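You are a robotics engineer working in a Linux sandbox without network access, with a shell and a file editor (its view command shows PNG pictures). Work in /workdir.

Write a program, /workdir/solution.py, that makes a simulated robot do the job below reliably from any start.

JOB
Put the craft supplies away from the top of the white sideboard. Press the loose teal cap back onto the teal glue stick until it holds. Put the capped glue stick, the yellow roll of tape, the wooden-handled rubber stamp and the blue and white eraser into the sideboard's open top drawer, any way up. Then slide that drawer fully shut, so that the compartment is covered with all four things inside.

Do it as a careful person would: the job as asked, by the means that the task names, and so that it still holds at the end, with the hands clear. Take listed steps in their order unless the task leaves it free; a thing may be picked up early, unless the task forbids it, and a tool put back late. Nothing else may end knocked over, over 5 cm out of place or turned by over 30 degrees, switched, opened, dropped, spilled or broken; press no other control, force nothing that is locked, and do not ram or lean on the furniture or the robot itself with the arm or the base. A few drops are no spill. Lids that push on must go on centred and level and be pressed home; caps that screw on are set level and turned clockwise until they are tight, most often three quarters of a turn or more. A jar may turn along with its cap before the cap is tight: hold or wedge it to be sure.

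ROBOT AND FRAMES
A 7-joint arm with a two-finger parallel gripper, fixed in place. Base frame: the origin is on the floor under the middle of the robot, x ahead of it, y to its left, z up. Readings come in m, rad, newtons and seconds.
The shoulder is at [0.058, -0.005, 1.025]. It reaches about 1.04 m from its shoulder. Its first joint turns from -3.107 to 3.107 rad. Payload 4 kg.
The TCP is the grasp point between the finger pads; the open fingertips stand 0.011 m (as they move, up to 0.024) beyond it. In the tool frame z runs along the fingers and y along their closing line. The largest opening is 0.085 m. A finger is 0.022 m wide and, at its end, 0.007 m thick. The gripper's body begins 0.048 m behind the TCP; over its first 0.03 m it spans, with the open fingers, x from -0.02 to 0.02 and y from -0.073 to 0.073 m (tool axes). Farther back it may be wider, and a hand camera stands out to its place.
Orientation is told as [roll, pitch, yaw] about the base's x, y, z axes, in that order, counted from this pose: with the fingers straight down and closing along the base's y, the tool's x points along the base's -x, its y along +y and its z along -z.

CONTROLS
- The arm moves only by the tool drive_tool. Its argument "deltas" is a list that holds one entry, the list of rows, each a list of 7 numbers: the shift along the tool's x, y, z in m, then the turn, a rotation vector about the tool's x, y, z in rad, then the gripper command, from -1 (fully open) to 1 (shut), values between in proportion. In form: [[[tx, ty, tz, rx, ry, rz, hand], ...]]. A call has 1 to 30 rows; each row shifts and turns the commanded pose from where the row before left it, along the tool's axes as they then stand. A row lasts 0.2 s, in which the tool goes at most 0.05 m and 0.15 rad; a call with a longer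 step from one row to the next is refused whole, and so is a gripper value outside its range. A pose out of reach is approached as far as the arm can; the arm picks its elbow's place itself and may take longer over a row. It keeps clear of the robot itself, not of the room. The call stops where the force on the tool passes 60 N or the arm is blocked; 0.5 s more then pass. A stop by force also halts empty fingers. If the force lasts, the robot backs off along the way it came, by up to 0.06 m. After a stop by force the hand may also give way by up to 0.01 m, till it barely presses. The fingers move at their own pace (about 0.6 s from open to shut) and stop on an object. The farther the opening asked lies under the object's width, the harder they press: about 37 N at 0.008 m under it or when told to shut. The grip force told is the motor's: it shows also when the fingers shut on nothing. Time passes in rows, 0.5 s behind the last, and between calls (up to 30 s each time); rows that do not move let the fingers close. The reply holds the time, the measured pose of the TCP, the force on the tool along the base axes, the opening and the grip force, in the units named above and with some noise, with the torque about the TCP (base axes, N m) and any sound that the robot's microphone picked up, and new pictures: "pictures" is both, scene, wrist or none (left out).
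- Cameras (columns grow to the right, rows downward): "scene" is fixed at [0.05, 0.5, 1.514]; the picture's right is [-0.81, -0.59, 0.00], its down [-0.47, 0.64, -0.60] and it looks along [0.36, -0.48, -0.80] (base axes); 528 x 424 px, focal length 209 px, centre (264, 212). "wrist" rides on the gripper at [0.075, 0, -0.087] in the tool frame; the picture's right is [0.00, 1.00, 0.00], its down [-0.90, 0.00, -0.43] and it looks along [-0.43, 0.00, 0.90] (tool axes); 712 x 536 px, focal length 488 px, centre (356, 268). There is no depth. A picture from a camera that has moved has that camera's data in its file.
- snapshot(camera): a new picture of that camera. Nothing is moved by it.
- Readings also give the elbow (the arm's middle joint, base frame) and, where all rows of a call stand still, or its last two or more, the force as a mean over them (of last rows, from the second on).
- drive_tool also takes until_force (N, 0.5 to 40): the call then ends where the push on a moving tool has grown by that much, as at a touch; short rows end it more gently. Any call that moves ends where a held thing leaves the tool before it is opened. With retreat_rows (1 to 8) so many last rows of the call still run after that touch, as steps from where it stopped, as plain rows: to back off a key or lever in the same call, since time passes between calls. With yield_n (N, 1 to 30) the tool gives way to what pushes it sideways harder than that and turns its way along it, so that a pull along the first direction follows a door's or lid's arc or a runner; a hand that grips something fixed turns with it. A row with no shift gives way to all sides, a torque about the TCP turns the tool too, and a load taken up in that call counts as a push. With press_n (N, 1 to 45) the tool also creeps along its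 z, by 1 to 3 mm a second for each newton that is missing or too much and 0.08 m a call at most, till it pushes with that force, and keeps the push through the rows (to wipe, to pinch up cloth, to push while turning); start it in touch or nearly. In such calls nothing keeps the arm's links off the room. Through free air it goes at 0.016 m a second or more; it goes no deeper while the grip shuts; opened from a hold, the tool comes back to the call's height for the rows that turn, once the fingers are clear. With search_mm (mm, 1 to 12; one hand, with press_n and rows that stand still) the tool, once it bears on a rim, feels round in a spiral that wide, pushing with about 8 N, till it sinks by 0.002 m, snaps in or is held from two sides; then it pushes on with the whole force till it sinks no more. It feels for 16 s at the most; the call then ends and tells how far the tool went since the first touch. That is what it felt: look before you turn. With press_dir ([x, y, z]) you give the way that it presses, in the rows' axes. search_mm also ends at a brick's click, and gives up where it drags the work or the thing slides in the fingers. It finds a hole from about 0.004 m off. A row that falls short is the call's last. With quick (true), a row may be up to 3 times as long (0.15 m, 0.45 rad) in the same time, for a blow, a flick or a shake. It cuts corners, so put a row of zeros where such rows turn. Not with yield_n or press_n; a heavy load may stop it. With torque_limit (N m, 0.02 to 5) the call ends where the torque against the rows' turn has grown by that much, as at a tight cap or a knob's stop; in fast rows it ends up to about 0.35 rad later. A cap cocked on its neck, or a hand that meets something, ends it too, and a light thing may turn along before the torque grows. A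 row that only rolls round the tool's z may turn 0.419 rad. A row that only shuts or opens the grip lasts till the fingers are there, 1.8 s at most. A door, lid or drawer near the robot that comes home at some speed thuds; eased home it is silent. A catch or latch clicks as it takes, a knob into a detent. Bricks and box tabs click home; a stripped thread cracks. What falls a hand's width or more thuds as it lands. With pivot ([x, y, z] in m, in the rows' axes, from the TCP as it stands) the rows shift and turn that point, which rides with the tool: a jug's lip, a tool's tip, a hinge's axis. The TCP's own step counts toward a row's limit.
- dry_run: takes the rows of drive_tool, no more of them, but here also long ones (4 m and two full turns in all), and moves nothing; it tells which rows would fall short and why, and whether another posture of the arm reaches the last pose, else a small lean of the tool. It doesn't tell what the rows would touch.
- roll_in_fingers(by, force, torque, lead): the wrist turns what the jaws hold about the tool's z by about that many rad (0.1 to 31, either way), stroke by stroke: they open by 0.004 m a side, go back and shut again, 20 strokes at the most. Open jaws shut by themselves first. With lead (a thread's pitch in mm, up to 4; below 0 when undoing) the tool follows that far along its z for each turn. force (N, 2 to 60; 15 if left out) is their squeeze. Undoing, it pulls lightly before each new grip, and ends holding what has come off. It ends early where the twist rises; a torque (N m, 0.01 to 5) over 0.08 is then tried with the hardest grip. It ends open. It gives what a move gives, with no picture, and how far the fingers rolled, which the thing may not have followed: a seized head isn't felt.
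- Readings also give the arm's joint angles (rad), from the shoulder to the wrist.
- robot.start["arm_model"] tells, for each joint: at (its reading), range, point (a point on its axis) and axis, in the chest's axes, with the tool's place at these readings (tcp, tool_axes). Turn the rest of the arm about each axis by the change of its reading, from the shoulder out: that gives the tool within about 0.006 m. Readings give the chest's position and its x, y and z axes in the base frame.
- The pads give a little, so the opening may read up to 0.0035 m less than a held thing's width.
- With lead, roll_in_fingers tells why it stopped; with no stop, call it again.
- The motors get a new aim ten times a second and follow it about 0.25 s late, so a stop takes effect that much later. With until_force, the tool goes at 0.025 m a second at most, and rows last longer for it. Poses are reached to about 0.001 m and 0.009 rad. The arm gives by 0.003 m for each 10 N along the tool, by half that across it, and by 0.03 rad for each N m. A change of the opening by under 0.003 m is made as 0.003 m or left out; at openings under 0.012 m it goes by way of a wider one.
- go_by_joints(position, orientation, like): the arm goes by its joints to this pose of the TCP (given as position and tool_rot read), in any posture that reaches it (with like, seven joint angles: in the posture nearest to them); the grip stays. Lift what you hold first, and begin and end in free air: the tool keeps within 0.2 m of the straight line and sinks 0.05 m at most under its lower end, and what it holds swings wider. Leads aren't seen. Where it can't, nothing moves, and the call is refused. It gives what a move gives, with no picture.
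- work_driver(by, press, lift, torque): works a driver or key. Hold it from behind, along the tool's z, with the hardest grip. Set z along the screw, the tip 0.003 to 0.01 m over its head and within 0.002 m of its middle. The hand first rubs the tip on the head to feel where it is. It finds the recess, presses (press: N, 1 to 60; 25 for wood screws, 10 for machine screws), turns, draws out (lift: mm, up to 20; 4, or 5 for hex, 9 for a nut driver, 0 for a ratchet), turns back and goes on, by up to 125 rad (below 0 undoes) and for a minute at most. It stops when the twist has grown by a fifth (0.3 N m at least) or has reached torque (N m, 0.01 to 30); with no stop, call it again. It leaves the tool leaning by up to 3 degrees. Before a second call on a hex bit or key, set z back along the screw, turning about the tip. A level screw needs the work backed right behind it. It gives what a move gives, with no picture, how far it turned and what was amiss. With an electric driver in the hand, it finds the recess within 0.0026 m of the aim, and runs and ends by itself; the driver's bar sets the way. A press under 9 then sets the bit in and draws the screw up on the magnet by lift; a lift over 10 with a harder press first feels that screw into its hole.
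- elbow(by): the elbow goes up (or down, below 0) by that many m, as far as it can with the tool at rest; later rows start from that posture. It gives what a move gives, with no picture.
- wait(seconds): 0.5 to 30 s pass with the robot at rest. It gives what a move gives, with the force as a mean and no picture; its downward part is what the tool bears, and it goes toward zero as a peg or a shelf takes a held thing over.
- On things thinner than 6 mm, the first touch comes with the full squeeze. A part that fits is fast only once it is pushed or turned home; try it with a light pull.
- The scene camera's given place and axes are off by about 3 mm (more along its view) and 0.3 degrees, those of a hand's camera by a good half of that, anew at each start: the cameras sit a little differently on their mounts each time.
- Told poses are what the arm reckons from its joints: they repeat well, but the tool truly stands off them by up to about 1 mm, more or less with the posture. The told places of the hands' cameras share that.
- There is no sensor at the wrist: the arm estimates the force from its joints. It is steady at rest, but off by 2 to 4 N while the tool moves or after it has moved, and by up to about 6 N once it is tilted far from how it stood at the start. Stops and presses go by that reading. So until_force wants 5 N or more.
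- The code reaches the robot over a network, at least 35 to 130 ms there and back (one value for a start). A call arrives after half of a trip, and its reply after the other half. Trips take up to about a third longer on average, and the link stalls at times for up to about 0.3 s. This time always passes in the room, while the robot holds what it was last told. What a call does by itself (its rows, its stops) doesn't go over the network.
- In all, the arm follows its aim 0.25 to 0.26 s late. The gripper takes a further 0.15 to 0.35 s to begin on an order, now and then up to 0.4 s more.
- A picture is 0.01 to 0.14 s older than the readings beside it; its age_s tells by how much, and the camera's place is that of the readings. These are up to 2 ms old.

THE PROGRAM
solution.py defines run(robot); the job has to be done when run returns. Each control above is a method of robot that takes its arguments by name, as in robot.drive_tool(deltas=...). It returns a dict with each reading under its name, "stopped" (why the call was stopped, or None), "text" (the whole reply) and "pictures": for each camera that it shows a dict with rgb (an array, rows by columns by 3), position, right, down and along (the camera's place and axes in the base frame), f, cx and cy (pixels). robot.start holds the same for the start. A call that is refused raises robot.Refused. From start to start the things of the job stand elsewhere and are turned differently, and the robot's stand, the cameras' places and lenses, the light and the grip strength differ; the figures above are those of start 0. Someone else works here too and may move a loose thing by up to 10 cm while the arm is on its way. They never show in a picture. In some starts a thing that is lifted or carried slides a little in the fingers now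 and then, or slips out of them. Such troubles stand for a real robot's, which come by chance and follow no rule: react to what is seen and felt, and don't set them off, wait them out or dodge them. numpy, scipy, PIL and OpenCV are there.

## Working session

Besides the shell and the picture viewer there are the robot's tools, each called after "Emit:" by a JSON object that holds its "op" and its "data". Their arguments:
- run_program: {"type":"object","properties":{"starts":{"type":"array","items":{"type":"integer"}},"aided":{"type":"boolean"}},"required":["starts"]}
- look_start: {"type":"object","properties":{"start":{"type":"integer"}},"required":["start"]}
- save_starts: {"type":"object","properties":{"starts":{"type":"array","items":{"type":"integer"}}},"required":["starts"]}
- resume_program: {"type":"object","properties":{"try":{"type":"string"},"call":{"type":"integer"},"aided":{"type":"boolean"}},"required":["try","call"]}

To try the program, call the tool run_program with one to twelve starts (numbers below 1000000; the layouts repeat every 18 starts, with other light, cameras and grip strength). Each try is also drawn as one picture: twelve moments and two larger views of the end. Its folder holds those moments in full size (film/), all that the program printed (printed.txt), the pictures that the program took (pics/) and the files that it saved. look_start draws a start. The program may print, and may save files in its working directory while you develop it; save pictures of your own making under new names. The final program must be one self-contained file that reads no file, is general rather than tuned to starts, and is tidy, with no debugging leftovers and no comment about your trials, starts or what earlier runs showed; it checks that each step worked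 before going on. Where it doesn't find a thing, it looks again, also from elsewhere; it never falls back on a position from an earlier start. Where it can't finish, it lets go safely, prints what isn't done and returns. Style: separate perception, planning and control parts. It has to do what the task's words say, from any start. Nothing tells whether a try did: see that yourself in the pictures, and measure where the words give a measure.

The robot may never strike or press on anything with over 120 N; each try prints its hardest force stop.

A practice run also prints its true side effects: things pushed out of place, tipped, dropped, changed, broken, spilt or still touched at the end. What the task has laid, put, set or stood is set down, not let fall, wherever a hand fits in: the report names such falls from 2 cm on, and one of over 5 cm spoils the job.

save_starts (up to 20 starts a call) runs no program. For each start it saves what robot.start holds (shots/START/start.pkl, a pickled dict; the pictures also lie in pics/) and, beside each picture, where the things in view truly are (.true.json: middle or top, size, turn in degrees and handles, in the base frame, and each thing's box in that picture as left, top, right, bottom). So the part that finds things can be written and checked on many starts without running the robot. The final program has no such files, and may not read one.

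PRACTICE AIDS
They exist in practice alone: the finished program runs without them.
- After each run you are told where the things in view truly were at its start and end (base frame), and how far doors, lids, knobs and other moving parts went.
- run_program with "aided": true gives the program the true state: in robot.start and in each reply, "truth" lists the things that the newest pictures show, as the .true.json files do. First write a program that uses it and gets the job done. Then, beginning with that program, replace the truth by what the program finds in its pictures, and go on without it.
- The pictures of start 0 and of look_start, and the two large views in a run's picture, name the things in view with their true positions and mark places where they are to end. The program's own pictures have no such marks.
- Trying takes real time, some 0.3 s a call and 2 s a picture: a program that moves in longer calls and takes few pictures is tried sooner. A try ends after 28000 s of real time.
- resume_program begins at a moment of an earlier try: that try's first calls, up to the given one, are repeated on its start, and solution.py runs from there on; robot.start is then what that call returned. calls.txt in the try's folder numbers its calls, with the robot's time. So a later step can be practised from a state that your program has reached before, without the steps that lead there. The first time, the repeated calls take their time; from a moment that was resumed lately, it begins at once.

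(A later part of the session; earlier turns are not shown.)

```bash
cd /workdir && wc -l src/*.py && cat src/i_job.py
```

```text
   95 src/a_head.py
  191 src/b_models.py
  137 src/c_view.py
  111 src/d_board.py
  182 src/e_find.py
  141 src/f_rims.py
  417 src/g_plan.py
  162 src/h_arm.py
  498 src/i_job.py
   63 src/z_dev.py
 1997 total


# ======================================================================================
# The job
# ======================================================================================

class Missing(Trouble):
    """A thing is nowhere to be seen."""


class Job:
    TRIES = 8
    PLAIN_ENOUGH = 0.35     # how plainly the sideboard has to show

    def __init__(self, robot):
        self.arm = Arm(robot)
        self.reach = self.arm.reach
        self.board, self.clutter = None, {}
        self.things = {}                        # where each kind was last seen or put
        self.held, self.held_width = None, 0.0  # what is in the fingers, in the tool frame
        self.missed = []                        # tool poses at which a grasp has failed
        self.placed = set()                     # the kinds that were set down in the drawer
        self.capped = self.shut = False

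    # ---- Looking ---------------------------------------------------------------------

    @property
    def kinds(self):
        return SUPPLIES if self.capped else [CAP, OPEN_STICK] + SUPPLIES[1:]

    @property
    def loose_kinds(self):
        return [kind for kind in self.kinds if not (self.held and self.held.kind is kind)]

    @property
    def surroundings(self):
        return Surroundings(self.board, list(self.clutter.values()), list(self.things.values()))

    def in_drawer(self, kind):
        return kind in self.things and self.board.level(self.things[kind]) < self.board.TOP

    def in_hand(self, tool):
        """The held thing as it is with the tool at that pose."""
        return Thing(self.held.kind, tool @ self.held.pose)

    def viewpoint(self, x, y, z, distance, pitch):
        target = self.board.frame.outer([x, y, z])
        return viewpoint(target, self.board.heading, distance, pitch, self.arm.mount, self.reach)

    def look_from(self, pose):
        """A view from a pose, or with an empty hand from as near to it as the arm gets."""
        for _ in range(2):
            try:
                self.move(*self.route(pose), pictures="wrist")
                return self.arm.view(held=self.held)
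            except FellShort:
                if self.held:
                    raise
                self.sidestep()
        return self.arm.look()

    def find_sideboard(self):
        """Guesses its place from all pictures so far and checks the guess from above the drawer.
        Gives the views from there."""
        arm = self.arm
        views = [arm.scene_view(), arm.view()]
        for aside in (0, 0, 0.7, -0.7, 0, 1.4, -1.4, 0):
            self.board = guess_sideboard(views)[0]
            pose = lookout(self.viewpoint(-0.1, 0, 0.75, 0.5, 0.55), aside, self.reach)
            with contextlib.suppress(Stopped):
                if not arm.swing_to(pose):
                    arm.go(pose)
            views.append(arm.look())
            self.board, plainness = max((fit_sideboard(views[2:], guess) for guess in guess_sideboard(views)[:3]),
                                        key=lambda fit: fit[1])
            if plainness > self.PLAIN_ENOUGH:
                return views[2:]
        raise Missing("the sideboard and its open drawer were not found")

    def survey(self, shift=0.0, drawer_views=()):
        """Looks over the whole top and finds what is on it: from above, and if that is not enough, from the front."""
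        self.arm.asked = self.arm.asked if self.held else WIDE_OPEN
        wanted, views = [kind for kind in self.loose_kinds if not self.in_drawer(kind)], list(drawer_views)
        for x, pitch in ((0.13, 0.75 - 2 * abs(shift)), (0.0, 0.8)):
            sides = np.array([0.15, -0.08, -0.31]) + shift
            if self.board.frame.inner(self.arm.pose.p)[1] < sides[1]:
                sides = sides[::-1]
            views += [self.look_from(self.viewpoint(x, y, self.board.TOP, 0.43, pitch)) for y in sides]
            if drawer_views:
                board, plainness = fit_sideboard(views, self.board)
                self.board = board if plainness > self.PLAIN_ENOUGH else self.board
                self.clutter["drawer"] = Clutter.in_drawer(views, self.board)
            found = find_all(views, wanted, self.board.TOP, lambda point: self.board.over_top(point, -0.02))
            if len(found) == len(wanted):
                break
        self.things = {kind: thing for kind, thing in self.things.items() if self.in_drawer(kind)}
        self.things.update({thing.kind: thing for thing in found})
        self.clutter["top"] = Clutter.on_top(views, self.board, found)

    def inspect_drawer(self, shift=0.0):
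        """Looks into the drawer and notes which of the supplies are in it."""
        board = self.board
        self.arm.asked = self.arm.asked if self.held else WIDE_OPEN
        views = [self.look_from(self.viewpoint(x, y + shift, board.FLOOR, 0.46, pitch))
                 for x, y, pitch in ((-0.1, 0.07, 0.45), (-0.06, -0.07, 0.6))]
        for view in views:
            view.cover(board.frame.outer(corners((0, -0.4, board.TOP), (0.3, 0.4, board.TOP))))
        wanted = [kind for kind in self.loose_kinds if self.in_drawer(kind) or kind not in self.things]
        found = find_all(views, wanted, board.FLOOR, board.over_drawer)
        self.things = {kind: thing for kind, thing in self.things.items() if kind not in wanted}
        self.things.update({thing.kind: thing for thing in found})

    def locate(self, kind):
        """Where a thing is. One that is missing is sought on the top and in the drawer."""
        looks = [(self.survey, 0.0), (self.inspect_drawer, 0.0), (self.survey, 0.12), (self.survey, -0.1),
                 (self.inspect_drawer, 0.07), (self.inspect_drawer, -0.07)]
        if not self.board.over_top(self.arm.pose.p):
            looks[:2] = looks[1::-1]
        while kind not in self.things:
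            if not looks:
                raise Missing(f"the {kind.name} was not found")
            look, shift = looks.pop(0)
            self.unwind()
            look(shift)
        return self.things[kind]

    def find_near(self, views, old, radius):
        others = [thing for thing in self.things.values() if thing.kind is not old.kind]
        return find(views, old.kind, self.board.level(old),
                    lambda point: np.linalg.norm(point - old.middle) < radius, others)

    def study(self, old, radius=0.12):
        """Looks at a thing from several sides, to tell how it rests. Gives None if it is not about there."""
        self.arm.asked, views, thing = WIDE_OPEN, [], None
        for pose in plan_side_views(old.middle, self.arm.mount, self.reach, self.surroundings):
            views.append(self.look_from(pose))
            thing = self.find_near(views, old, radius)
            if len(views) > 1 and (not thing or thing.upright):
                break
        self.things.pop(old.kind, None)
        if thing:
            self.things[old.kind], thing.studied = thing, True
        return thing

    def refresh(self, view, wanted):
        """Finds again in a close view what lies nearby, since things may have been moved.
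        Gives the wanted kind, if the view shows it."""
        for kind in sorted(self.things, key=lambda other: other is not wanted):
            old = self.things[kind]
            if kind is wanted or np.linalg.norm(old.middle - view.camera.p) < 0.35:
                new = self.find_near([view], old, 0.13) or stick_by_rims(view, old)
                if new and old.studied and np.linalg.norm(new.middle - old.middle) < 0.008:
                    old.pose = old.pose.shifted([*(new.middle - old.middle)[:2], 0.0])
                elif new and (kind is wanted or new.likeness > 0.62 and np.linalg.norm(new.middle - old.middle) > 0.01):
                    self.things[kind] = new
                elif kind is wanted:
                    del self.things[kind]
        return self.things.get(wanted)

    # ---- Moving things ---------------------------------------------------------------

    @property
    def hand_points(self):
        return hand_points(max(self.arm.width, self.arm.asked), self.held)

    def route(self, goal):
        return plan_route(self.arm.aim, goal, self.hand_points, self.reach, self.surroundings, bool(self.held))[1:]

    def back_out(self):
        """Draws the hand out from under the top, if it has reached in there."""
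        outward = self.surroundings.way_out(self.arm.aim, self.hand_points)
        if outward.any():
            self.arm.shift(outward + 0.005 * UP)
            self.check_hold()

    def move(self, *stops, pictures="none"):
        try:
            self.arm.go(*stops, step=Arm.CAREFUL if self.held else Arm.FAST, pictures=pictures)
        finally:
            self.check_hold()

    def travel(self, goal):
        self.move(*self.route(goal))

    def sidestep(self):
        """If the arm cannot rise, as with its elbow under the robot's own mast, moves it to where it can."""
        arm = self.arm
        if not arm.can_do([arm.aim.shifted(0.06 * UP)]):
            goals = plan_sidesteps(arm.aim, self.hand_points, self.reach, self.surroundings)
            goal = next((goal for goal in goals if arm.can_do([goal, goal.shifted(0.1 * UP)])), None)
            if goal:
                self.move(goal)

    def unwind(self, stuck=False):
        """Brings the arm back to an easy posture, if it has drifted from it or is stuck."""
        with contextlib.suppress(Stopped):
            self.sidestep()
        if (stuck or self.arm.twisted) and not self.held:
            pose = lookout(self.viewpoint(-0.1, 0, 0.75, 0.5, 0.55), 0, self.reach)
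            with contextlib.suppress(Stopped):
                self.travel(Pose(pose.p, self.arm.aim.R))
            if self.arm.pose.p[2] > self.board.TOP + 0.25:
                self.arm.swing_to(pose)
        self.arm.raise_elbow()

    def check_hold(self):
        if self.held and (self.arm.lost_hold or self.arm.width < 0.5 * self.held_width):
            name, self.held = self.held.kind.name, None
            raise Trouble(f"the {name} slipped out of the fingers")

    def choose_grasp(self, thing, purpose):
        def cost(pose):
            return purpose(pose) + sum(3 * ramp(np.linalg.norm(pose.R - miss.R), 0.8, 0.2) for miss in self.missed
                                       if np.linalg.norm(pose.p - miss.p) < 0.02)

        for grasp in plan_grasps(thing, self.reach, self.surroundings, cost):
            if self.arm.can_do(self.route(grasp.hover) + [grasp.pose]):
                return grasp
        del self.things[thing.kind]
        raise Stopped(f"the {thing.kind.name} is out of reach")

    def pick(self, kind, purpose=lambda pose: 0.0):
        """Takes a thing, after setting aside on the top those neighbours that hem it in."""
        for _ in range(3):
            neighbour = neighbour_in_way(self.locate(kind), self.reach, self.surroundings, purpose)
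            if not neighbour:
                break
            try:
                self.take(neighbour.kind)
                self.set_down(top_spots(self.surroundings, neighbour.middle, self.things.values()))
            finally:
                self.things.pop(kind, None)     # so that the top is looked over anew
        self.take(kind, purpose)

    def take(self, kind, purpose=lambda pose: 0.0):
        """Grips a thing, after a close look at it. The fingers end shut on it, at its place."""
        arm, thing = self.arm, self.locate(kind)
        self.unwind()
        grasp = self.choose_grasp(thing, purpose)
        bearable = max(grasp.crowding, HEMMED_IN) + 2
        for _ in range(4):
            arm.asked = grasp.opening if self.in_drawer(kind) or grasp.crowding > 2.0 else WIDE_OPEN
            before, thing = thing.middle, self.refresh(self.look_from(grasp.hover), kind)
            if not thing:
                raise Trouble(f"the {kind.name} is not where it was")
            grasp = self.choose_grasp(thing, lambda pose: purpose(pose) + 0.3 * np.linalg.norm(pose.R - arm.aim.R))
            if np.linalg.norm(thing.middle - before) < 0.012:
                break
        if grasp.crowding > bearable:
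            raise Trouble(f"the {kind.name} is hemmed in")
        arm.asked = grasp.opening
        self.travel(grasp.hover)
        del self.things[kind]
        self.missed.append(grasp.pose)
        met = arm.feel(0.5 * (grasp.pose.p - arm.aim.p), 8)
        view = arm.look()
        overlap, share = match(view, kind, thing.pose)
        if share > 0.3 and overlap < 0.25 and not stick_by_rims(view, thing):
            raise Trouble(f"the {kind.name} has been moved")
        if (met or arm.feel(grasp.pose.p - arm.aim.p, 8)) and not arm.near(grasp.pose, 0.004, 0.05):
            raise Trouble(f"the fingers met something on their way to the {kind.name}")
        arm.set_fingers(0.0)
        if not -0.007 < arm.width - grasp.width < 0.004:
            raise Trouble(f"the fingers did not close on the {kind.name} as they should")
        self.missed.pop()
        in_hand = arm.pose.inverse() @ thing.pose
        off_middle = (arm.pose.inner(thing.middle) - grasp.pose.inner(thing.middle))[1]
        self.held, self.held_width = Thing(kind, in_hand.shifted([0, -off_middle, 0])), arm.width
        self.back_out()

    def set_down(self, spots, tilts=(0.0,), purpose=lambda pose: 0.0):
        """Lowers the held thing onto the best of the spots until it rests, and lets go."""
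        arm = self.arm
        poses = plan_set_downs(self.held, self.held_width, arm.aim, spots, self.reach, self.surroundings,
                               tilts, purpose)
        pose = next((p for p in poses if arm.can_do(self.route(p))), None)
        if not pose:
            raise Trouble(f"there is no room to put the {self.held.kind.name} down")
        self.travel(pose.shifted(0.03 * UP))
        self.lower(pose.p[2])
        self.let_go()

    def lower(self, height):
        """Goes down until the held thing rests, which it should with the TCP at that height."""
        arm = self.arm
        for _ in range(4):
            before = arm.pose.p[2]
            arm.feel(UP * (height - 0.012 - before), 6)
            self.check_hold()
            if arm.pose.p[2] < height + 0.004 or before - arm.pose.p[2] < 0.002:
                return

    def let_go(self):
        """Opens the fingers and rises into free air."""
        arm = self.arm
        if self.held:
            self.things[self.held.kind] = self.in_hand(arm.pose)
        self.held, arm.aim = None, arm.pose
        arm.set_fingers(min(arm.width + 0.02, WIDE_OPEN))
        self.back_out()
        arm.shift(0.04 * UP)
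        above = arm.aim.shifted(max(self.board.TOP + 0.11 - arm.aim.p[2], 0.03) * UP)
        arm.go(*([above] if self.reach.strain(above) < np.inf else []), self.reach.drawn_in(above))
        arm.raise_elbow()

    def stow(self, kind):
        """Sets a thing down in the drawer. One that has fallen into it is laid anew, if the hand fits in."""
        if self.held and self.held.kind is not kind:
            self.set_down(top_spots(self.surroundings, self.arm.pose.p))
        if not self.held:
            thing = self.locate(kind)
            if self.in_drawer(kind):
                grasps = [] if kind in self.placed else plan_grasps(thing, self.reach, self.surroundings)
                self.placed.add(kind)
                if not grasps or grasps[0].crowding > 5.0:
                    return
            self.pick(kind)
        flat = np.ptp(self.in_hand(self.arm.pose).pose.outer(kind.points)[:, 2]) < 0.03
        self.set_down(drawer_spots(self.surroundings, self.arm.pose.p), (0.0, -0.15, -0.3) if flat else (0.0,))
        self.placed.add(kind)

    # ---- The cap ---------------------------------------------------------------------

    def stand_up(self, kind):
        """Gets a round thing upright on the top, by quarter turns about the fingers' closing line.
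        From where the hand cannot turn it, it is first laid down at a better place."""
        board = self.board
        for _ in range(8):
            thing = self.locate(kind)
            on_top = board.level(thing) == board.TOP
            if on_top and not thing.upright:
                thing = self.study(thing)
                if not thing:
                    continue
            if on_top and thing.upright:
                return thing
            self.pick(kind, lambda pose: 4.0 * (on_top and not righting_tilts(self.things[kind], pose)))
            tilts = righting_tilts(self.in_hand(self.arm.pose), self.arm.pose) if on_top else []
            self.set_down(top_spots(self.surroundings, self.arm.pose.p), tilts + [0.0],
                          lambda pose: lying_cost(self.in_hand(pose), self.reach))
        raise Trouble(f"the {kind.name} would not stand up")

    def cap_stick(self):
        if self.held:
            self.set_down(top_spots(self.surroundings, self.arm.pose.p))
        if OPEN_STICK in self.things and CAP not in self.things:    # a cap that slipped may sit on the stick
            perch = np.array([*self.things[OPEN_STICK].middle[:2], self.board.PERCH])
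            self.study(Thing(CAP, Pose(perch, STANDING)), 0.01)
        self.stand_up(CAP)
        stick = self.stand_up(OPEN_STICK)
        self.pick(CAP, lambda pose: capping_cost(pose, self.things.get(OPEN_STICK, stick), self.reach))
        if not self.in_hand(self.arm.pose).upright:
            raise Trouble("the cap is not upright")
        taken = self.held.pose
        for allowance, doubt in ((0.0, 0.0028), (-0.5, 0.005), (0.7, 0.0)):
            tool, rim = self.measure_fit(taken, doubt)
            foot = self.held.pose.p
            if self.arm.thread(plan_hooking(tool, foot, rim, allowance), foot) and self.press_cap(rim):
                return
            self.check_hold()
            self.arm.shift(0.03 * UP)
        raise Trouble("the cap did not go onto the stick")

    def measure_fit(self, taken, doubt):
        """Measures the stick, and the cap between the pads, in two close views. Goes to just over the stick.
        Gives the tool axes that hold the cap level and the middle of the neck's rim."""
        arm = self.arm
        for _ in range(3):
            stick = self.locate(OPEN_STICK)
            if not stick.upright or self.in_drawer(OPEN_STICK):
                raise Trouble("the stick is not standing on the top")
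            pairs = plan_stick_views(stick, self.held, self.held_width, arm.pose, self.reach, self.surroundings)
            if not pairs:
                raise Trouble("the stick is out of reach")
            views = [(self.look_from(pose), arm.view(covered=False)) for pose in pairs[0]]
            rim = neck_rim([view for view, _ in views], stick.pose)
            if rim is not None:
                break
            self.refresh(self.look_from(Pose(np.array([*arm.aim.p[:2], self.board.TOP + 0.16]), arm.aim.R)), OPEN_STICK)
        else:
            raise Trouble("the stick's neck could not be measured")
        stick.pose = Pose(np.array([*rim[:2], stick.pose.p[2]]), np.eye(3))
        cap = fit_held_cap([view for _, view in views], arm.mount, self.held.pose)
        change = self.held.pose.inverse() @ cap
        if np.hypot(*change.p[:2]) > 0.005 or abs(change.p[2]) > 0.008 or change.R[2, 2] < np.cos(0.12):
            raise Trouble("the cap has shifted in the fingers")
        self.held.pose = cap = settle_depth(cap, taken, arm.mount, rim[2] - stick.foot - NECK_TOP, doubt)
        tool = level_tool(cap, attitude_angles(arm.aim.R)[0])
        over = Pose(rim + 0.02 * UP - tool @ cap.p, tool)
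        self.move(Pose(np.array([*arm.aim.p[:2], over.p[2]]), tool), over)
        return tool, rim

    def press_cap(self, rim):
        """Presses the seated cap home, harder each time. Tells whether it went; then the hand holds the stick."""
        arm = self.arm
        for force in (18, 26, 34):
            met = arm.feel(-(0.007 + force * Arm.GIVE) * UP, force)
            self.check_hold()
            snapped, tool = "snap" in arm.heard, arm.pose
            home = met and abs(tool.outer(self.held.pose.p)[2] - rim[2] + NECK_TOP - CAP_HOME) < 0.002
            if snapped or home and force == 34:
                self.held, self.capped = Thing(STICK, tool.inverse() @ self.things.pop(OPEN_STICK).pose), True
                arm.shift(0.015 * UP)
                return True
            if not met:
                break
            arm.shift(0.003 * UP)
        return False

    # ---- The drawer ------------------------------------------------------------------

    def check_drawer(self):
        """Looks that all four things are in the drawer, and seeks once more what turns out not to be."""
        self.inspect_drawer()
        for kind in SUPPLIES:
            if kind not in self.placed or kind not in self.things:
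                try:
                    self.persist(self.stow, kind)
                except Missing:
                    print(f"The {kind.name} shows neither in the drawer nor on the top.")

    def shut_drawer(self):
        arm, board, inward = self.arm, self.board, self.board.frame.R[:, 0]
        self.unwind()
        arm.asked = 0.0
        above = 0.07 * UP
        way = next((w for w in plan_pushes(board, self.reach) if arm.can_do(self.route(w[0].shifted(above)) + w)), None)
        if not way:
            raise Stopped("the drawer's front is out of reach")
        self.travel(way[0].shifted(above))
        if arm.feel(-above, 12):
            board.opening += 0.02
            raise Trouble("the drawer stands out farther than it seemed")
        why = arm.drive(self.reach.through(way[:-1], Arm.SLOW))
        for force in () if why else (15, 25):
            met = arm.feel(way[-1].p - arm.aim.p + (0.01 + force * Arm.GIVE) * inward, force)
            left = (way[-1].p - arm.pose.p) @ inward
            self.shut = met and left < (0.015 if "click" in arm.heard else 0.008 if force == 25 else -np.inf)
            if self.shut:
                break
            arm.shift(-0.005 * inward)
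        arm.shift(-0.05 * inward)
        if not self.shut:
            raise Trouble("the drawer did not go home")
        arm.drive(self.reach.between(arm.aim, arm.aim.shifted(0.15 * UP), Arm.CAREFUL))

    # ---- All of it -------------------------------------------------------------------

    def persist(self, step, *arguments):
        """Does a step, and after any trouble clears the hand and does it again."""
        for tries_left in reversed(range(self.TRIES)):
            try:
                return step(*arguments)
            except Trouble as trouble:
                if isinstance(trouble, Missing) or not tries_left:
                    raise
                print(f"Trying again: {trouble}.")
                if not self.held and self.arm.pose.p[2] < self.board.TOP + 0.2:
                    with contextlib.suppress(Trouble):
                        self.let_go()
                with contextlib.suppress(Trouble):
                    self.unwind(isinstance(trouble, Stopped))

    def give_up(self):
        """Sets down what is held, wherever the hand is, and moves the hand clear."""
        arm, board = self.arm, self.board
        if self.held:
            spots = top_spots if board.over_top(arm.pose.p) else drawer_spots
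            with contextlib.suppress(Trouble):
                self.set_down(spots(self.surroundings, arm.pose.p))
        with contextlib.suppress(Trouble):
            if self.held:
                self.lower(board.FLOOR)
            self.let_go()

    def undone(self):
        steps = [] if self.capped else ["the cap is not on the glue stick"]
        steps += [f"the {kind.name} is not in the drawer" for kind in SUPPLIES if kind not in self.placed]
        return steps + ([] if self.shut else ["the drawer is not shut"])

    def run(self):
        try:
            self.persist(self.survey, 0.0, self.find_sideboard())
            self.persist(self.cap_stick)
            for kind in SUPPLIES:
                with contextlib.suppress(Missing):
                    self.persist(self.stow, kind)
            self.persist(self.check_drawer)
            self.persist(self.shut_drawer)
        except Exception as trouble:    # whatever went wrong, end with the hand empty and clear
            print(f"Giving up: {trouble}.")
            if self.things or self.held:
                self.give_up()
        print("Not done: " + "; ".join(self.undone()) + "." if self.undone() else "All done.")


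def run(robot):
    Job(robot).run()
```

```bash
cd /workdir && cat runs/052_start195/printed.txt; echo ------; cat runs/052_start199/printed.txt; ls runs/052_start195 runs/052_start199; ls runs/052_start195/pics | head -80
```

```text
Trying again: the stamp slipped out of the fingers.
Trying again: the stamp is not where it was.
Trying again: the stamp is not where it was.
Trying again: the stamp is not where it was.
Trying again: the stamp is not where it was.
Trying again: the stamp is not where it was.
Trying again: the stamp is not where it was.
Giving up: the stamp is not where it was.
Not done: the stamp is not in the drawer; the eraser is not in the drawer; the drawer is not shut.
------
Trying again: the cap slipped out of the fingers.
Trying again: the tape is not where it was.
Trying again: the fingers did not close on the cap as they should.
Trying again: the cap is out of reach.
Trying again: the tape is not where it was.
Trying again: the cap is hemmed in.
Trying again: the tape is not where it was.
Giving up: the tape is not where it was.
Not done: the cap is not on the glue stick; the glue stick is not in the drawer; the tape is not in the drawer; the stamp is not in the drawer; the eraser is not in the drawer; the drawer is not shut.
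runs/052_start195:
calls.txt
film
film.png
pics
printed.txt
solution.py

runs/052_start199:
calls.txt
film
film.png
pics
printed.txt
solution.py
000_scene.json
000_scene.png
000_wrist.json
000_wrist.png
003_wrist.json
003_wrist.png
004_wrist.json
004_wrist.png
006_wrist.json
006_wrist.png
007_wrist.json
007_wrist.png
012_wrist.json
012_wrist.png
017_wrist.json
017_wrist.png
021_wrist.json
021_wrist.png
022_wrist.json
022_wrist.png
047_wrist.json
047_wrist.png
053_wrist.json
053_wrist.png
067_wrist.json
067_wrist.png
072_wrist.json
072_wrist.png
084_wrist.json
084_wrist.png
086_wrist.json
086_wrist.png
088_wrist.json
088_wrist.png
089_wrist.json
089_wrist.png
091_wrist.json
091_wrist.png
092_wrist.json
092_wrist.png
093_wrist.json
093_wrist.png
095_wrist.json
095_wrist.png
098_wrist.json
098_wrist.png
100_wrist.json
100_wrist.png
101_wrist.json
101_wrist.png
105_wrist.json
105_wrist.png
112_wrist.json
112_wrist.png
114_wrist.json
114_wrist.png
116_wrist.json
116_wrist.png
117_wrist.json
117_wrist.png
118_wrist.json
118_wrist.png
120_wrist.json
120_wrist.png
121_wrist.json
121_wrist.png
122_wrist.json
122_wrist.png
126_wrist.json
126_wrist.png
127_wrist.json
127_wrist.png
128_wrist.json
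128_wrist.png
134_wrist.json
134_wrist.png
141_wrist.json
141_wrist.png
142_wrist.json
142_wrist.png
```

```bash
cd /workdir && cat src/a_head.py src/b_models.py src/c_view.py
```

```text
"""Cap the glue stick, put the craft supplies into the open drawer and slide it shut.

The file has five parts: geometry and models, perception, planning, control, and the job.
Lengths are in metres and angles in radians, in the robot's base frame unless noted.
"""
import contextlib
import copy
import itertools
from dataclasses import dataclass

import cv2
import numpy as np
from scipy.ndimage import distance_transform_edt, map_coordinates
from scipy.optimize import minimize
from scipy.spatial.transform import Rotation

# ======================================================================================
# Geometry and models
# ======================================================================================

UP = np.array([0.0, 0.0, 1.0])
FINGERS_DOWN = np.diag([1.0, -1.0, -1.0])


class Trouble(Exception):
    """A step could not be done."""


def turn(axis, angle):
    """Rotation matrix about axis 0, 1 or 2."""
    i, j = (axis + 1) % 3, (axis + 2) % 3
    matrix = np.eye(3)
    matrix[i, i] = matrix[j, j] = np.cos(angle)
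    matrix[j, i], matrix[i, j] = np.sin(angle), -np.sin(angle)
    return matrix


def wrap(angle):
    return (angle + np.pi) % (2 * np.pi) - np.pi


def ramp(value, zero, one):
    return np.clip((value - zero) / (one - zero), 0.0, 1.0)


def attitude(yaw, pitch, roll=0.0):
    """Tool axes. Yaw is the side that the camera is on; pitch leans the fingers that way."""
    return turn(2, yaw) @ turn(1, -pitch) @ turn(0, roll) @ FINGERS_DOWN


def attitude_angles(axes):
    yaw, pitch, roll = Rotation.from_matrix(axes @ FINGERS_DOWN).as_euler("ZYX")
    return np.array([yaw, -pitch, roll])


@dataclass
class Pose:
    """A frame: its origin p, and its axes as the columns of R."""
    p: np.ndarray
    R: np.ndarray

    def outer(self, points):
        return np.asarray(points) @ self.R.T + self.p

    def inner(self, points):
        return (np.asarray(points) - self.p) @ self.R

    def shifted(self, by):
        return Pose(self.p + by, self.R)

    def __matmul__(self, other):
        return Pose(self.outer(other.p), self.R @ other.R)

    def inverse(self):
        return Pose(-self.p @ self.R, self.R.T)


def corners(low, high):
    return np.array(list(itertools.product(*zip(low, high))), float)


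def ring(radius, z, count=28):
    angle = np.arange(count) * 2 * np.pi / count
    return np.c_[radius * np.cos(angle), radius * np.sin(angle), np.full(count, z)]


def lathe(*profile):
    """Points of a round convex body, from (radius, height) pairs."""
    return np.vstack([ring(radius, z) for radius, z in profile])


def box_distance(points, low, high):
    """Signed distance from points to a box."""
    beyond = np.maximum(np.subtract(low, points), np.subtract(points, high))
    return np.linalg.norm(np.maximum(beyond, 0), axis=-1) + np.minimum(beyond.max(-1), 0)


def arc(radius, z, count=72):
    """A level circle as an edge: its points and its tangents."""
    points = ring(radius, z, count)
    return points, np.cross(UP, points) / radius


def line(start, end, count):
    """A straight edge: its points and its tangents."""
    step = np.subtract(end, start)
    return np.linspace(start, end, count), np.tile(step / np.linalg.norm(step), (count, 1))


def joined(*edges):
    return tuple(np.vstack(part) for part in zip(*edges))


@dataclass
class Grip:
    """Where a thing may be taken: a point, the closing lines through it, and the width there."""
    point: tuple
    lines: np.ndarray
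    width: float
    depth: float = 0.011    # how far up the pads the point should lie
    cost: float = 0.0


@dataclass(eq=False)
class Kind:
    """A kind of thing. Its frame has z up and the origin under its middle when it stands."""
    name: str
    colour: str
    parts: list             # convex bodies as (points, has the colour)
    stances: list           # ways to rest, as (rotation, period of its look about the vertical)
    grips: list
    round: bool = False

    def __post_init__(self):
        self.points = np.vstack([points for points, _ in self.parts])
        self.low, self.high = self.points.min(0), self.points.max(0)
        self.middle = (self.low + self.high) / 2
        painted = np.vstack([points for points, coloured in self.parts if coloured])
        self.spot = (painted.min(0) + painted.max(0)) / 2
        self.span = float(np.linalg.norm(np.ptp(painted, axis=0)))

    def resting(self, stance, x, y, yaw, level):
        """Pose on a surface at that level, with the coloured part over (x, y)."""
        axes = turn(2, yaw) @ self.stances[stance][0]
        origin = np.array([x, y, 0.0]) - axes @ self.spot
        origin[2] = level - (self.points @ axes[2]).min()
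        return Pose(origin, axes)


@dataclass(eq=False)
class Thing:
    kind: Kind
    pose: Pose
    likeness: float = 0.0
    studied: bool = False   # seen from several sides since it was last moved

    @property
    def middle(self):
        return self.pose.outer(self.kind.middle)

    @property
    def foot(self):
        return float(self.pose.outer(self.kind.points)[:, 2].min())

    @property
    def upright(self):
        return self.pose.R[2, 2] > 0.9

    def distance(self, points):
        local = self.pose.inner(points)
        if self.kind.round:
            local = np.c_[np.hypot(*local[:, :2].T), np.zeros(len(local)), local[:, 2]]
            return box_distance(local, self.kind.low, self.kind.high)
        return np.min([box_distance(local, part.min(0), part.max(0)) for part, _ in self.kind.parts], axis=0)


X_LINE, Y_LINE, Z_LINE = np.eye(3)[:, None]
ANY_LINE = ring(1.0, 0.0, 36)[:18]
STANDING, ON_SIDE = np.eye(3), turn(0, np.pi / 2)
CAP_RADIUS, CAP_HEIGHT = 0.013, 0.024
GLUE_TOP, NECK_TOP, CAP_HOME = 0.0835, 0.076, 0.0665     # heights above the stick's foot
STICK_BODY = [(lathe((0.0118, 0.0), (0.0118, 0.0135)), False),
              (lathe((0.0125, 0.0135), (0.0125, 0.0615)), True),
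              (lathe((0.0125, 0.0615), (0.0125, 0.066)), False)]

STICK_RIMS = [(0.0125, 0.0615), (0.0125, 0.0655), (0.0107, 0.066), (0.0106, 0.0757), (0.0088, 0.0825)]
CAP_RIMS = [(CAP_RADIUS, 0.0), (CAP_RADIUS, CAP_HEIGHT - 0.001), (CAP_RADIUS - 0.001, CAP_HEIGHT)]

CAP = Kind("cap", "teal", [(lathe((CAP_RADIUS, 0.0), (CAP_RADIUS, CAP_HEIGHT)), True)],
           [(STANDING, 0), (ON_SIDE, np.pi)],
           [Grip((0, 0, 0.013), ANY_LINE, 0.026), Grip((0, 0, 0.012), Z_LINE, CAP_HEIGHT, cost=0.5)], round=True)
OPEN_STICK = Kind("open glue stick", "teal",
                  STICK_BODY + [(lathe((0.0107, 0.066), (0.0107, NECK_TOP), (0.009, GLUE_TOP)), False)],
                  [(STANDING, 0), (ON_SIDE, np.pi)], [Grip((0, 0, 0.05), ANY_LINE, 0.025)], round=True)
STICK = Kind("glue stick", "teal",
             STICK_BODY + [(lathe((CAP_RADIUS, CAP_HOME), (CAP_RADIUS, CAP_HOME + CAP_HEIGHT)), True)],
             [(STANDING, 0), (ON_SIDE, 2 * np.pi)],
             [Grip((0, 0, 0.07), ANY_LINE, 0.026, 0.016, 0.3), Grip((0, 0, 0.045), ANY_LINE, 0.025, 0.016)],
             round=True)
TAPE = Kind("tape", "yellow",
            [(lathe((0.0205, 0.0), (0.0205, 0.015)), True),
             (ring(0.0148, 0.0), False), (ring(0.0148, 0.015), False)],
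            [(STANDING, 0), (ON_SIDE, np.pi)],
            [Grip((0, 0, 0.008), ANY_LINE, 0.041, 0.02), Grip((0, 0, 0.0075), Z_LINE, 0.015, 0.012, 0.5)],
            round=True)
STAMP = Kind("stamp", "wood",
             [(corners((-0.031, -0.0125, 0.0), (0.031, 0.0125, 0.004)), False),
              (corners((-0.031, -0.0135, 0.004), (0.031, 0.0135, 0.018)), True),
              (corners((-0.025, -0.0137, 0.004), (0.025, -0.0135, 0.0175)), False),
              (lathe((0.0085, 0.018), (0.007, 0.04)), True),
              (lathe((0.007, 0.04), (0.0135, 0.051), (0.016, 0.061), (0.0145, 0.069), (0.009, 0.0755),
                     (0.002, 0.078)), True)],
             [(axes, 2 * np.pi) for axes in (STANDING, turn(0, 1.52), turn(0, -1.52), turn(1, 1.9))],
             [Grip((0, 0, 0.061), ANY_LINE, 0.032, 0.02)])
ERASER = Kind("eraser", "blue",
              [(corners((-0.031, -0.011, 0.0), (0.01, 0.011, 0.012)), True),
               (corners((0.01, -0.011, 0.0), (0.031, 0.011, 0.012)), False)],
              [(STANDING, np.pi), (ON_SIDE, np.pi)],
              [Grip((-0.003, 0, 0.006), Y_LINE, 0.022, 0.02), Grip((0, 0, 0.006), Z_LINE, 0.012, 0.02),
               Grip((0, 0, 0.006), X_LINE, 0.062, 0.02, 0.8)])
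SUPPLIES = [STICK, TAPE, STAMP, ERASER]


@dataclass
class Sideboard:
    """The frame lies on the floor under the top's front edge, on the drawer's middle line,
    with x into the sideboard. The drawer stands out by `opening`."""
    frame: Pose
    opening: float

    TOP, DEPTH, HALF_LENGTH, FACE, SIDE_WALL = 0.8, 0.45, 0.745, 0.012, -0.95
    FLOOR, HALF_FLOOR, RAIL = 0.576, 0.202, (0.222, 0.725)
    PANEL_TOP, PANEL_FOOT, HALF_PANEL, PANEL_THICKNESS = 0.777, 0.55, 0.243, 0.018
    PERCH = TOP + 0.074     # the level of a cap that sits loosely on the standing stick
    DOOR_KNOBS = ((-0.005, -0.276, 0.66), (-0.005, 0.276, 0.66))

    @classmethod
    def at(cls, heading, x, y, opening):
        """From its heading and the robot's place (x, y) in the sideboard's own frame."""
        axes = turn(2, heading)
        return cls(Pose(-axes @ [x, y, 0.0], axes), opening)

    @property
    def numbers(self):
        return np.array([self.heading, *self.frame.inner(np.zeros(3))[:2], self.opening])

    @property
    def heading(self):
        return float(np.arctan2(self.frame.R[1, 0], self.frame.R[0, 0]))

    @property
    def panel(self):
        """x of the outer face of the drawer's front panel."""
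        return self.FACE - self.opening

    def level(self, thing):
        """Height of what a thing rests on."""
        return min((self.FLOOR, self.TOP, self.PERCH), key=lambda level: abs(level - thing.foot))

    def over_top(self, points, margin=0.0):
        x, y, _ = self.frame.inner(points).T
        return (x > margin) & (x < self.DEPTH - margin) & (np.abs(y) < self.HALF_LENGTH - margin)

    def over_drawer(self, points, margin=0.0):
        x, y, _ = self.frame.inner(points).T
        return (x > self.panel + 0.03 + margin) & (x < 0.12) & (np.abs(y) < self.HALF_FLOOR - margin)


def fingertip(opening):
    """How far the fingertips stand beyond the TCP."""
    return -0.033 + np.sqrt(0.057 ** 2 - (opening / 2 - 0.0063) ** 2)


def finger_boxes(opening):
    """Pads and their linkages in the tool frame, as (low, high) corners."""
    tip, half = fingertip(opening), opening / 2
    right = [((-0.011, half, tip - 0.038), (0.011, half + 0.007, tip)),
             ((-0.013, half + 0.004, tip - 0.06), (0.013, half + 0.018, tip - 0.018)),
             ((-0.02, half * 0.5, -0.075), (0.02, max(half + 0.03, 0.06), tip - 0.045))]
    return right + [((a[0], -b[1], a[2]), (b[0], -a[1], b[2])) for a, b in right]


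HAND_BOXES = [((-0.036, -0.042, -0.3), (0.036, 0.042, -0.055)),      # body and wrist
              ((0.04, -0.016, -0.13), (0.098, 0.016, -0.078)),       # camera
              ((0.035, -0.047, -0.176), (0.075, 0.047, -0.146)),
              ((-0.06, -0.018, -0.12), (-0.035, 0.018, -0.07))]


# ======================================================================================
# Perception
# ======================================================================================

# Colours as log(red/green), log(blue/green) against white: direction, tolerance on it,
# and the strength at which a pixel counts half.
COLOURS = {"teal": (2.92, 0.3, 0.18), "blue": (2.2, 0.25, 0.38),
           "yellow": (-1.35, 0.17, 0.38), "wood": (-0.93, 0.18, 0.27)}


def sample(image, pixels):
    """Bilinear values of an image at (column, row) positions."""
    pixels = np.clip(pixels, 0, np.array(image.shape[1::-1]) - 1.001)
    column, row = pixels.astype(int).T
    right, down = (pixels % 1).T.reshape(2, -1, *[1] * (image.ndim - 2))
    upper = image[row, column] * (1 - right) + image[row, column + 1] * right
    lower = image[row + 1, column] * (1 - right) + image[row + 1, column + 1] * right
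    return upper * (1 - down) + lower * down


def fill_hull(image, pixels, value):
    hull = cv2.convexHull(np.round(np.clip(pixels, -4000, 4000) * 16).astype(np.int32))
    cv2.fillConvexPoly(image, hull, value, cv2.LINE_8, 4)


class View:
    """A picture with its camera. `covers` are convex bodies that stand in its way."""

    def __init__(self, picture, covers=()):
        self.rgb = np.asarray(picture["rgb"], np.float32)
        self.camera = Pose(np.array(picture["position"], float),
                           np.array([picture[axis] for axis in ("right", "down", "along")], float).T)
        self.focal = float(picture["f"])
        self.centre = np.array([picture["cx"], picture["cy"]]) - 0.5
        self.size = np.array(self.rgb.shape[1::-1])
        self.clear = np.ones(self.rgb.shape[:2], np.uint8)
        for body in covers:
            self.cover(body)
        self.clear = cv2.erode(self.clear, np.ones((9, 9), np.uint8))
        smooth = cv2.GaussianBlur(self.rgb, (0, 0), 0.8)
        logs = np.log(smooth + 6)
        chroma = logs[..., ::2] - logs[..., 1:2]
        light = smooth.mean(2)
        few, few_light = chroma[::4, ::4].reshape(-1, 2), light[::4, ::4].ravel()
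        strength = np.linalg.norm(few, axis=1)
        white = strength <= max(0.3, np.percentile(strength, 10))
        white &= few_light >= np.percentile(few_light[white], 70)
        self.chroma = chroma - np.median(few[white], axis=0)
        self.light = light / np.median(few_light[white])
        self.blank = np.zeros_like(self.clear)
        self._maps = {}

    def cover(self, body):
        fill_hull(self.clear, self.project(body), 0)

    def without(self, things, margin=0.002):
        """The same view with these things blanked to plain white."""
        if not things:
            return self
        other = copy.copy(self)
        other.blank, other._maps = self.blank.copy(), {}
        for thing in things:
            for points, _ in thing.kind.parts:
                grown = thing.pose.outer(points)[:, None] + margin * np.vstack([np.eye(3), -np.eye(3)])
                fill_hull(other.blank, self.project(grown.reshape(-1, 3)), 1)
        other.chroma = self.chroma * (1 - other.blank[..., None])
        return other

    def project(self, points):
        local = self.camera.inner(points)
        return self.centre + self.focal * local[..., :2] / np.maximum(local[..., 2:], 0.005)

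    def rays(self, pixels):
        flat = (np.atleast_2d(pixels) - self.centre) / self.focal
        return np.c_[flat, np.ones(len(flat))] @ self.camera.R.T

    def at_level(self, pixels, level):
        rays = self.rays(pixels)
        return self.camera.p + rays * (level - self.camera.p[2]) / np.minimum(rays[:, 2:], -1e-3)

    def scale(self, point):
        """Pixels to the metre at a point."""
        return self.focal / max(self.camera.inner(point)[2], 0.02)

    def shows(self, points):
        pixels = self.project(np.atleast_2d(points))
        within = ((pixels >= 2) & (pixels < self.size - 3)).all(1)
        column, row = np.where(within[:, None], pixels, 0).astype(int).T
        return within & (self.clear[row, column] > 0)

    def outline(self, points, count=48):
        """Pixels along the outline of a convex body, and the outward normals there."""
        hull = cv2.convexHull(self.project(points).astype(np.float32))[:, 0]
        hull = np.vstack([hull, hull[:1]])
        run = np.r_[0, np.cumsum(np.linalg.norm(np.diff(hull, axis=0), axis=1))]
        pixels = np.column_stack([np.interp(np.arange(count) * run[-1] / count, run, side) for side in hull.T])
        normals = (np.roll(pixels, -1, 0) - np.roll(pixels, 1, 0))[:, ::-1] * [1, -1]
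        return pixels, normals / (np.linalg.norm(normals, axis=1, keepdims=True) + 1e-9)

    def colour(self, name):
        """How surely each pixel has that colour, from 0 to 1."""
        if name not in self._maps:
            direction, tolerance, half = COLOURS[name]
            off = np.abs(wrap(np.arctan2(self.chroma[..., 1], self.chroma[..., 0]) - direction))
            share = (ramp(np.linalg.norm(self.chroma, axis=2), 0.6 * half, 1.4 * half)
                     * ramp(off, 1.4 * tolerance, 0.8 * tolerance)).astype(np.float32)
            lettering = cv2.getStructuringElement(cv2.MORPH_ELLIPSE, (7, 7))
            self._maps[name] = cv2.morphologyEx(share, cv2.MORPH_CLOSE, lettering) * self.clear
        return self._maps[name]

    def busy(self):
        """1 where the picture has colour or sharp detail, 0 where it shows a plain white surface."""
        logs = np.log(cv2.GaussianBlur(self.light, (0, 0), 1.0) + 0.15)
        detail = np.abs(cv2.GaussianBlur(logs, (0, 0), 0.7) - cv2.GaussianBlur(logs, (0, 0), 3.0)) > 0.035
        coloured = np.linalg.norm(cv2.blur(self.chroma, (5, 5)), axis=2) > 0.24
        busy = ((detail | coloured) & (self.blank == 0)).astype(np.uint8)
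        busy = cv2.morphologyEx(busy, cv2.MORPH_CLOSE, np.ones((15, 15), np.uint8))
        return cv2.dilate(busy, np.ones((7, 7), np.uint8))

    def slopes(self, edge, pose, blur):
        """Slope of the log colours across an edge, for its left side, and which points are seen."""
        if blur not in self._maps:
            logs = np.log(cv2.GaussianBlur(self.rgb, (0, 0), blur) + 12)
            self._maps[blur] = np.stack(np.gradient(logs, axis=(1, 0)), axis=-1) * np.float32(blur)
        points = pose.outer(edge[0])
        pixels = self.project(points)
        along = self.project(points + 1e-4 * edge[1] @ pose.R.T) - pixels
        across = along[:, ::-1] * [1, -1] / (np.linalg.norm(along, axis=1, keepdims=True) + 1e-12)
        return np.einsum("nck,nk->nc", sample(self._maps[blur], pixels), across), self.shows(points)

    def sharpness(self, edge, pose, blur, half=0.02):
        """How plainly each point of an edge shows, from 0 to 1, and which points are seen."""
        slopes, seen = self.slopes(edge, pose, blur)
        strength = np.sqrt((slopes ** 2).mean(1))
        return strength / (strength + half) * seen, seen
```

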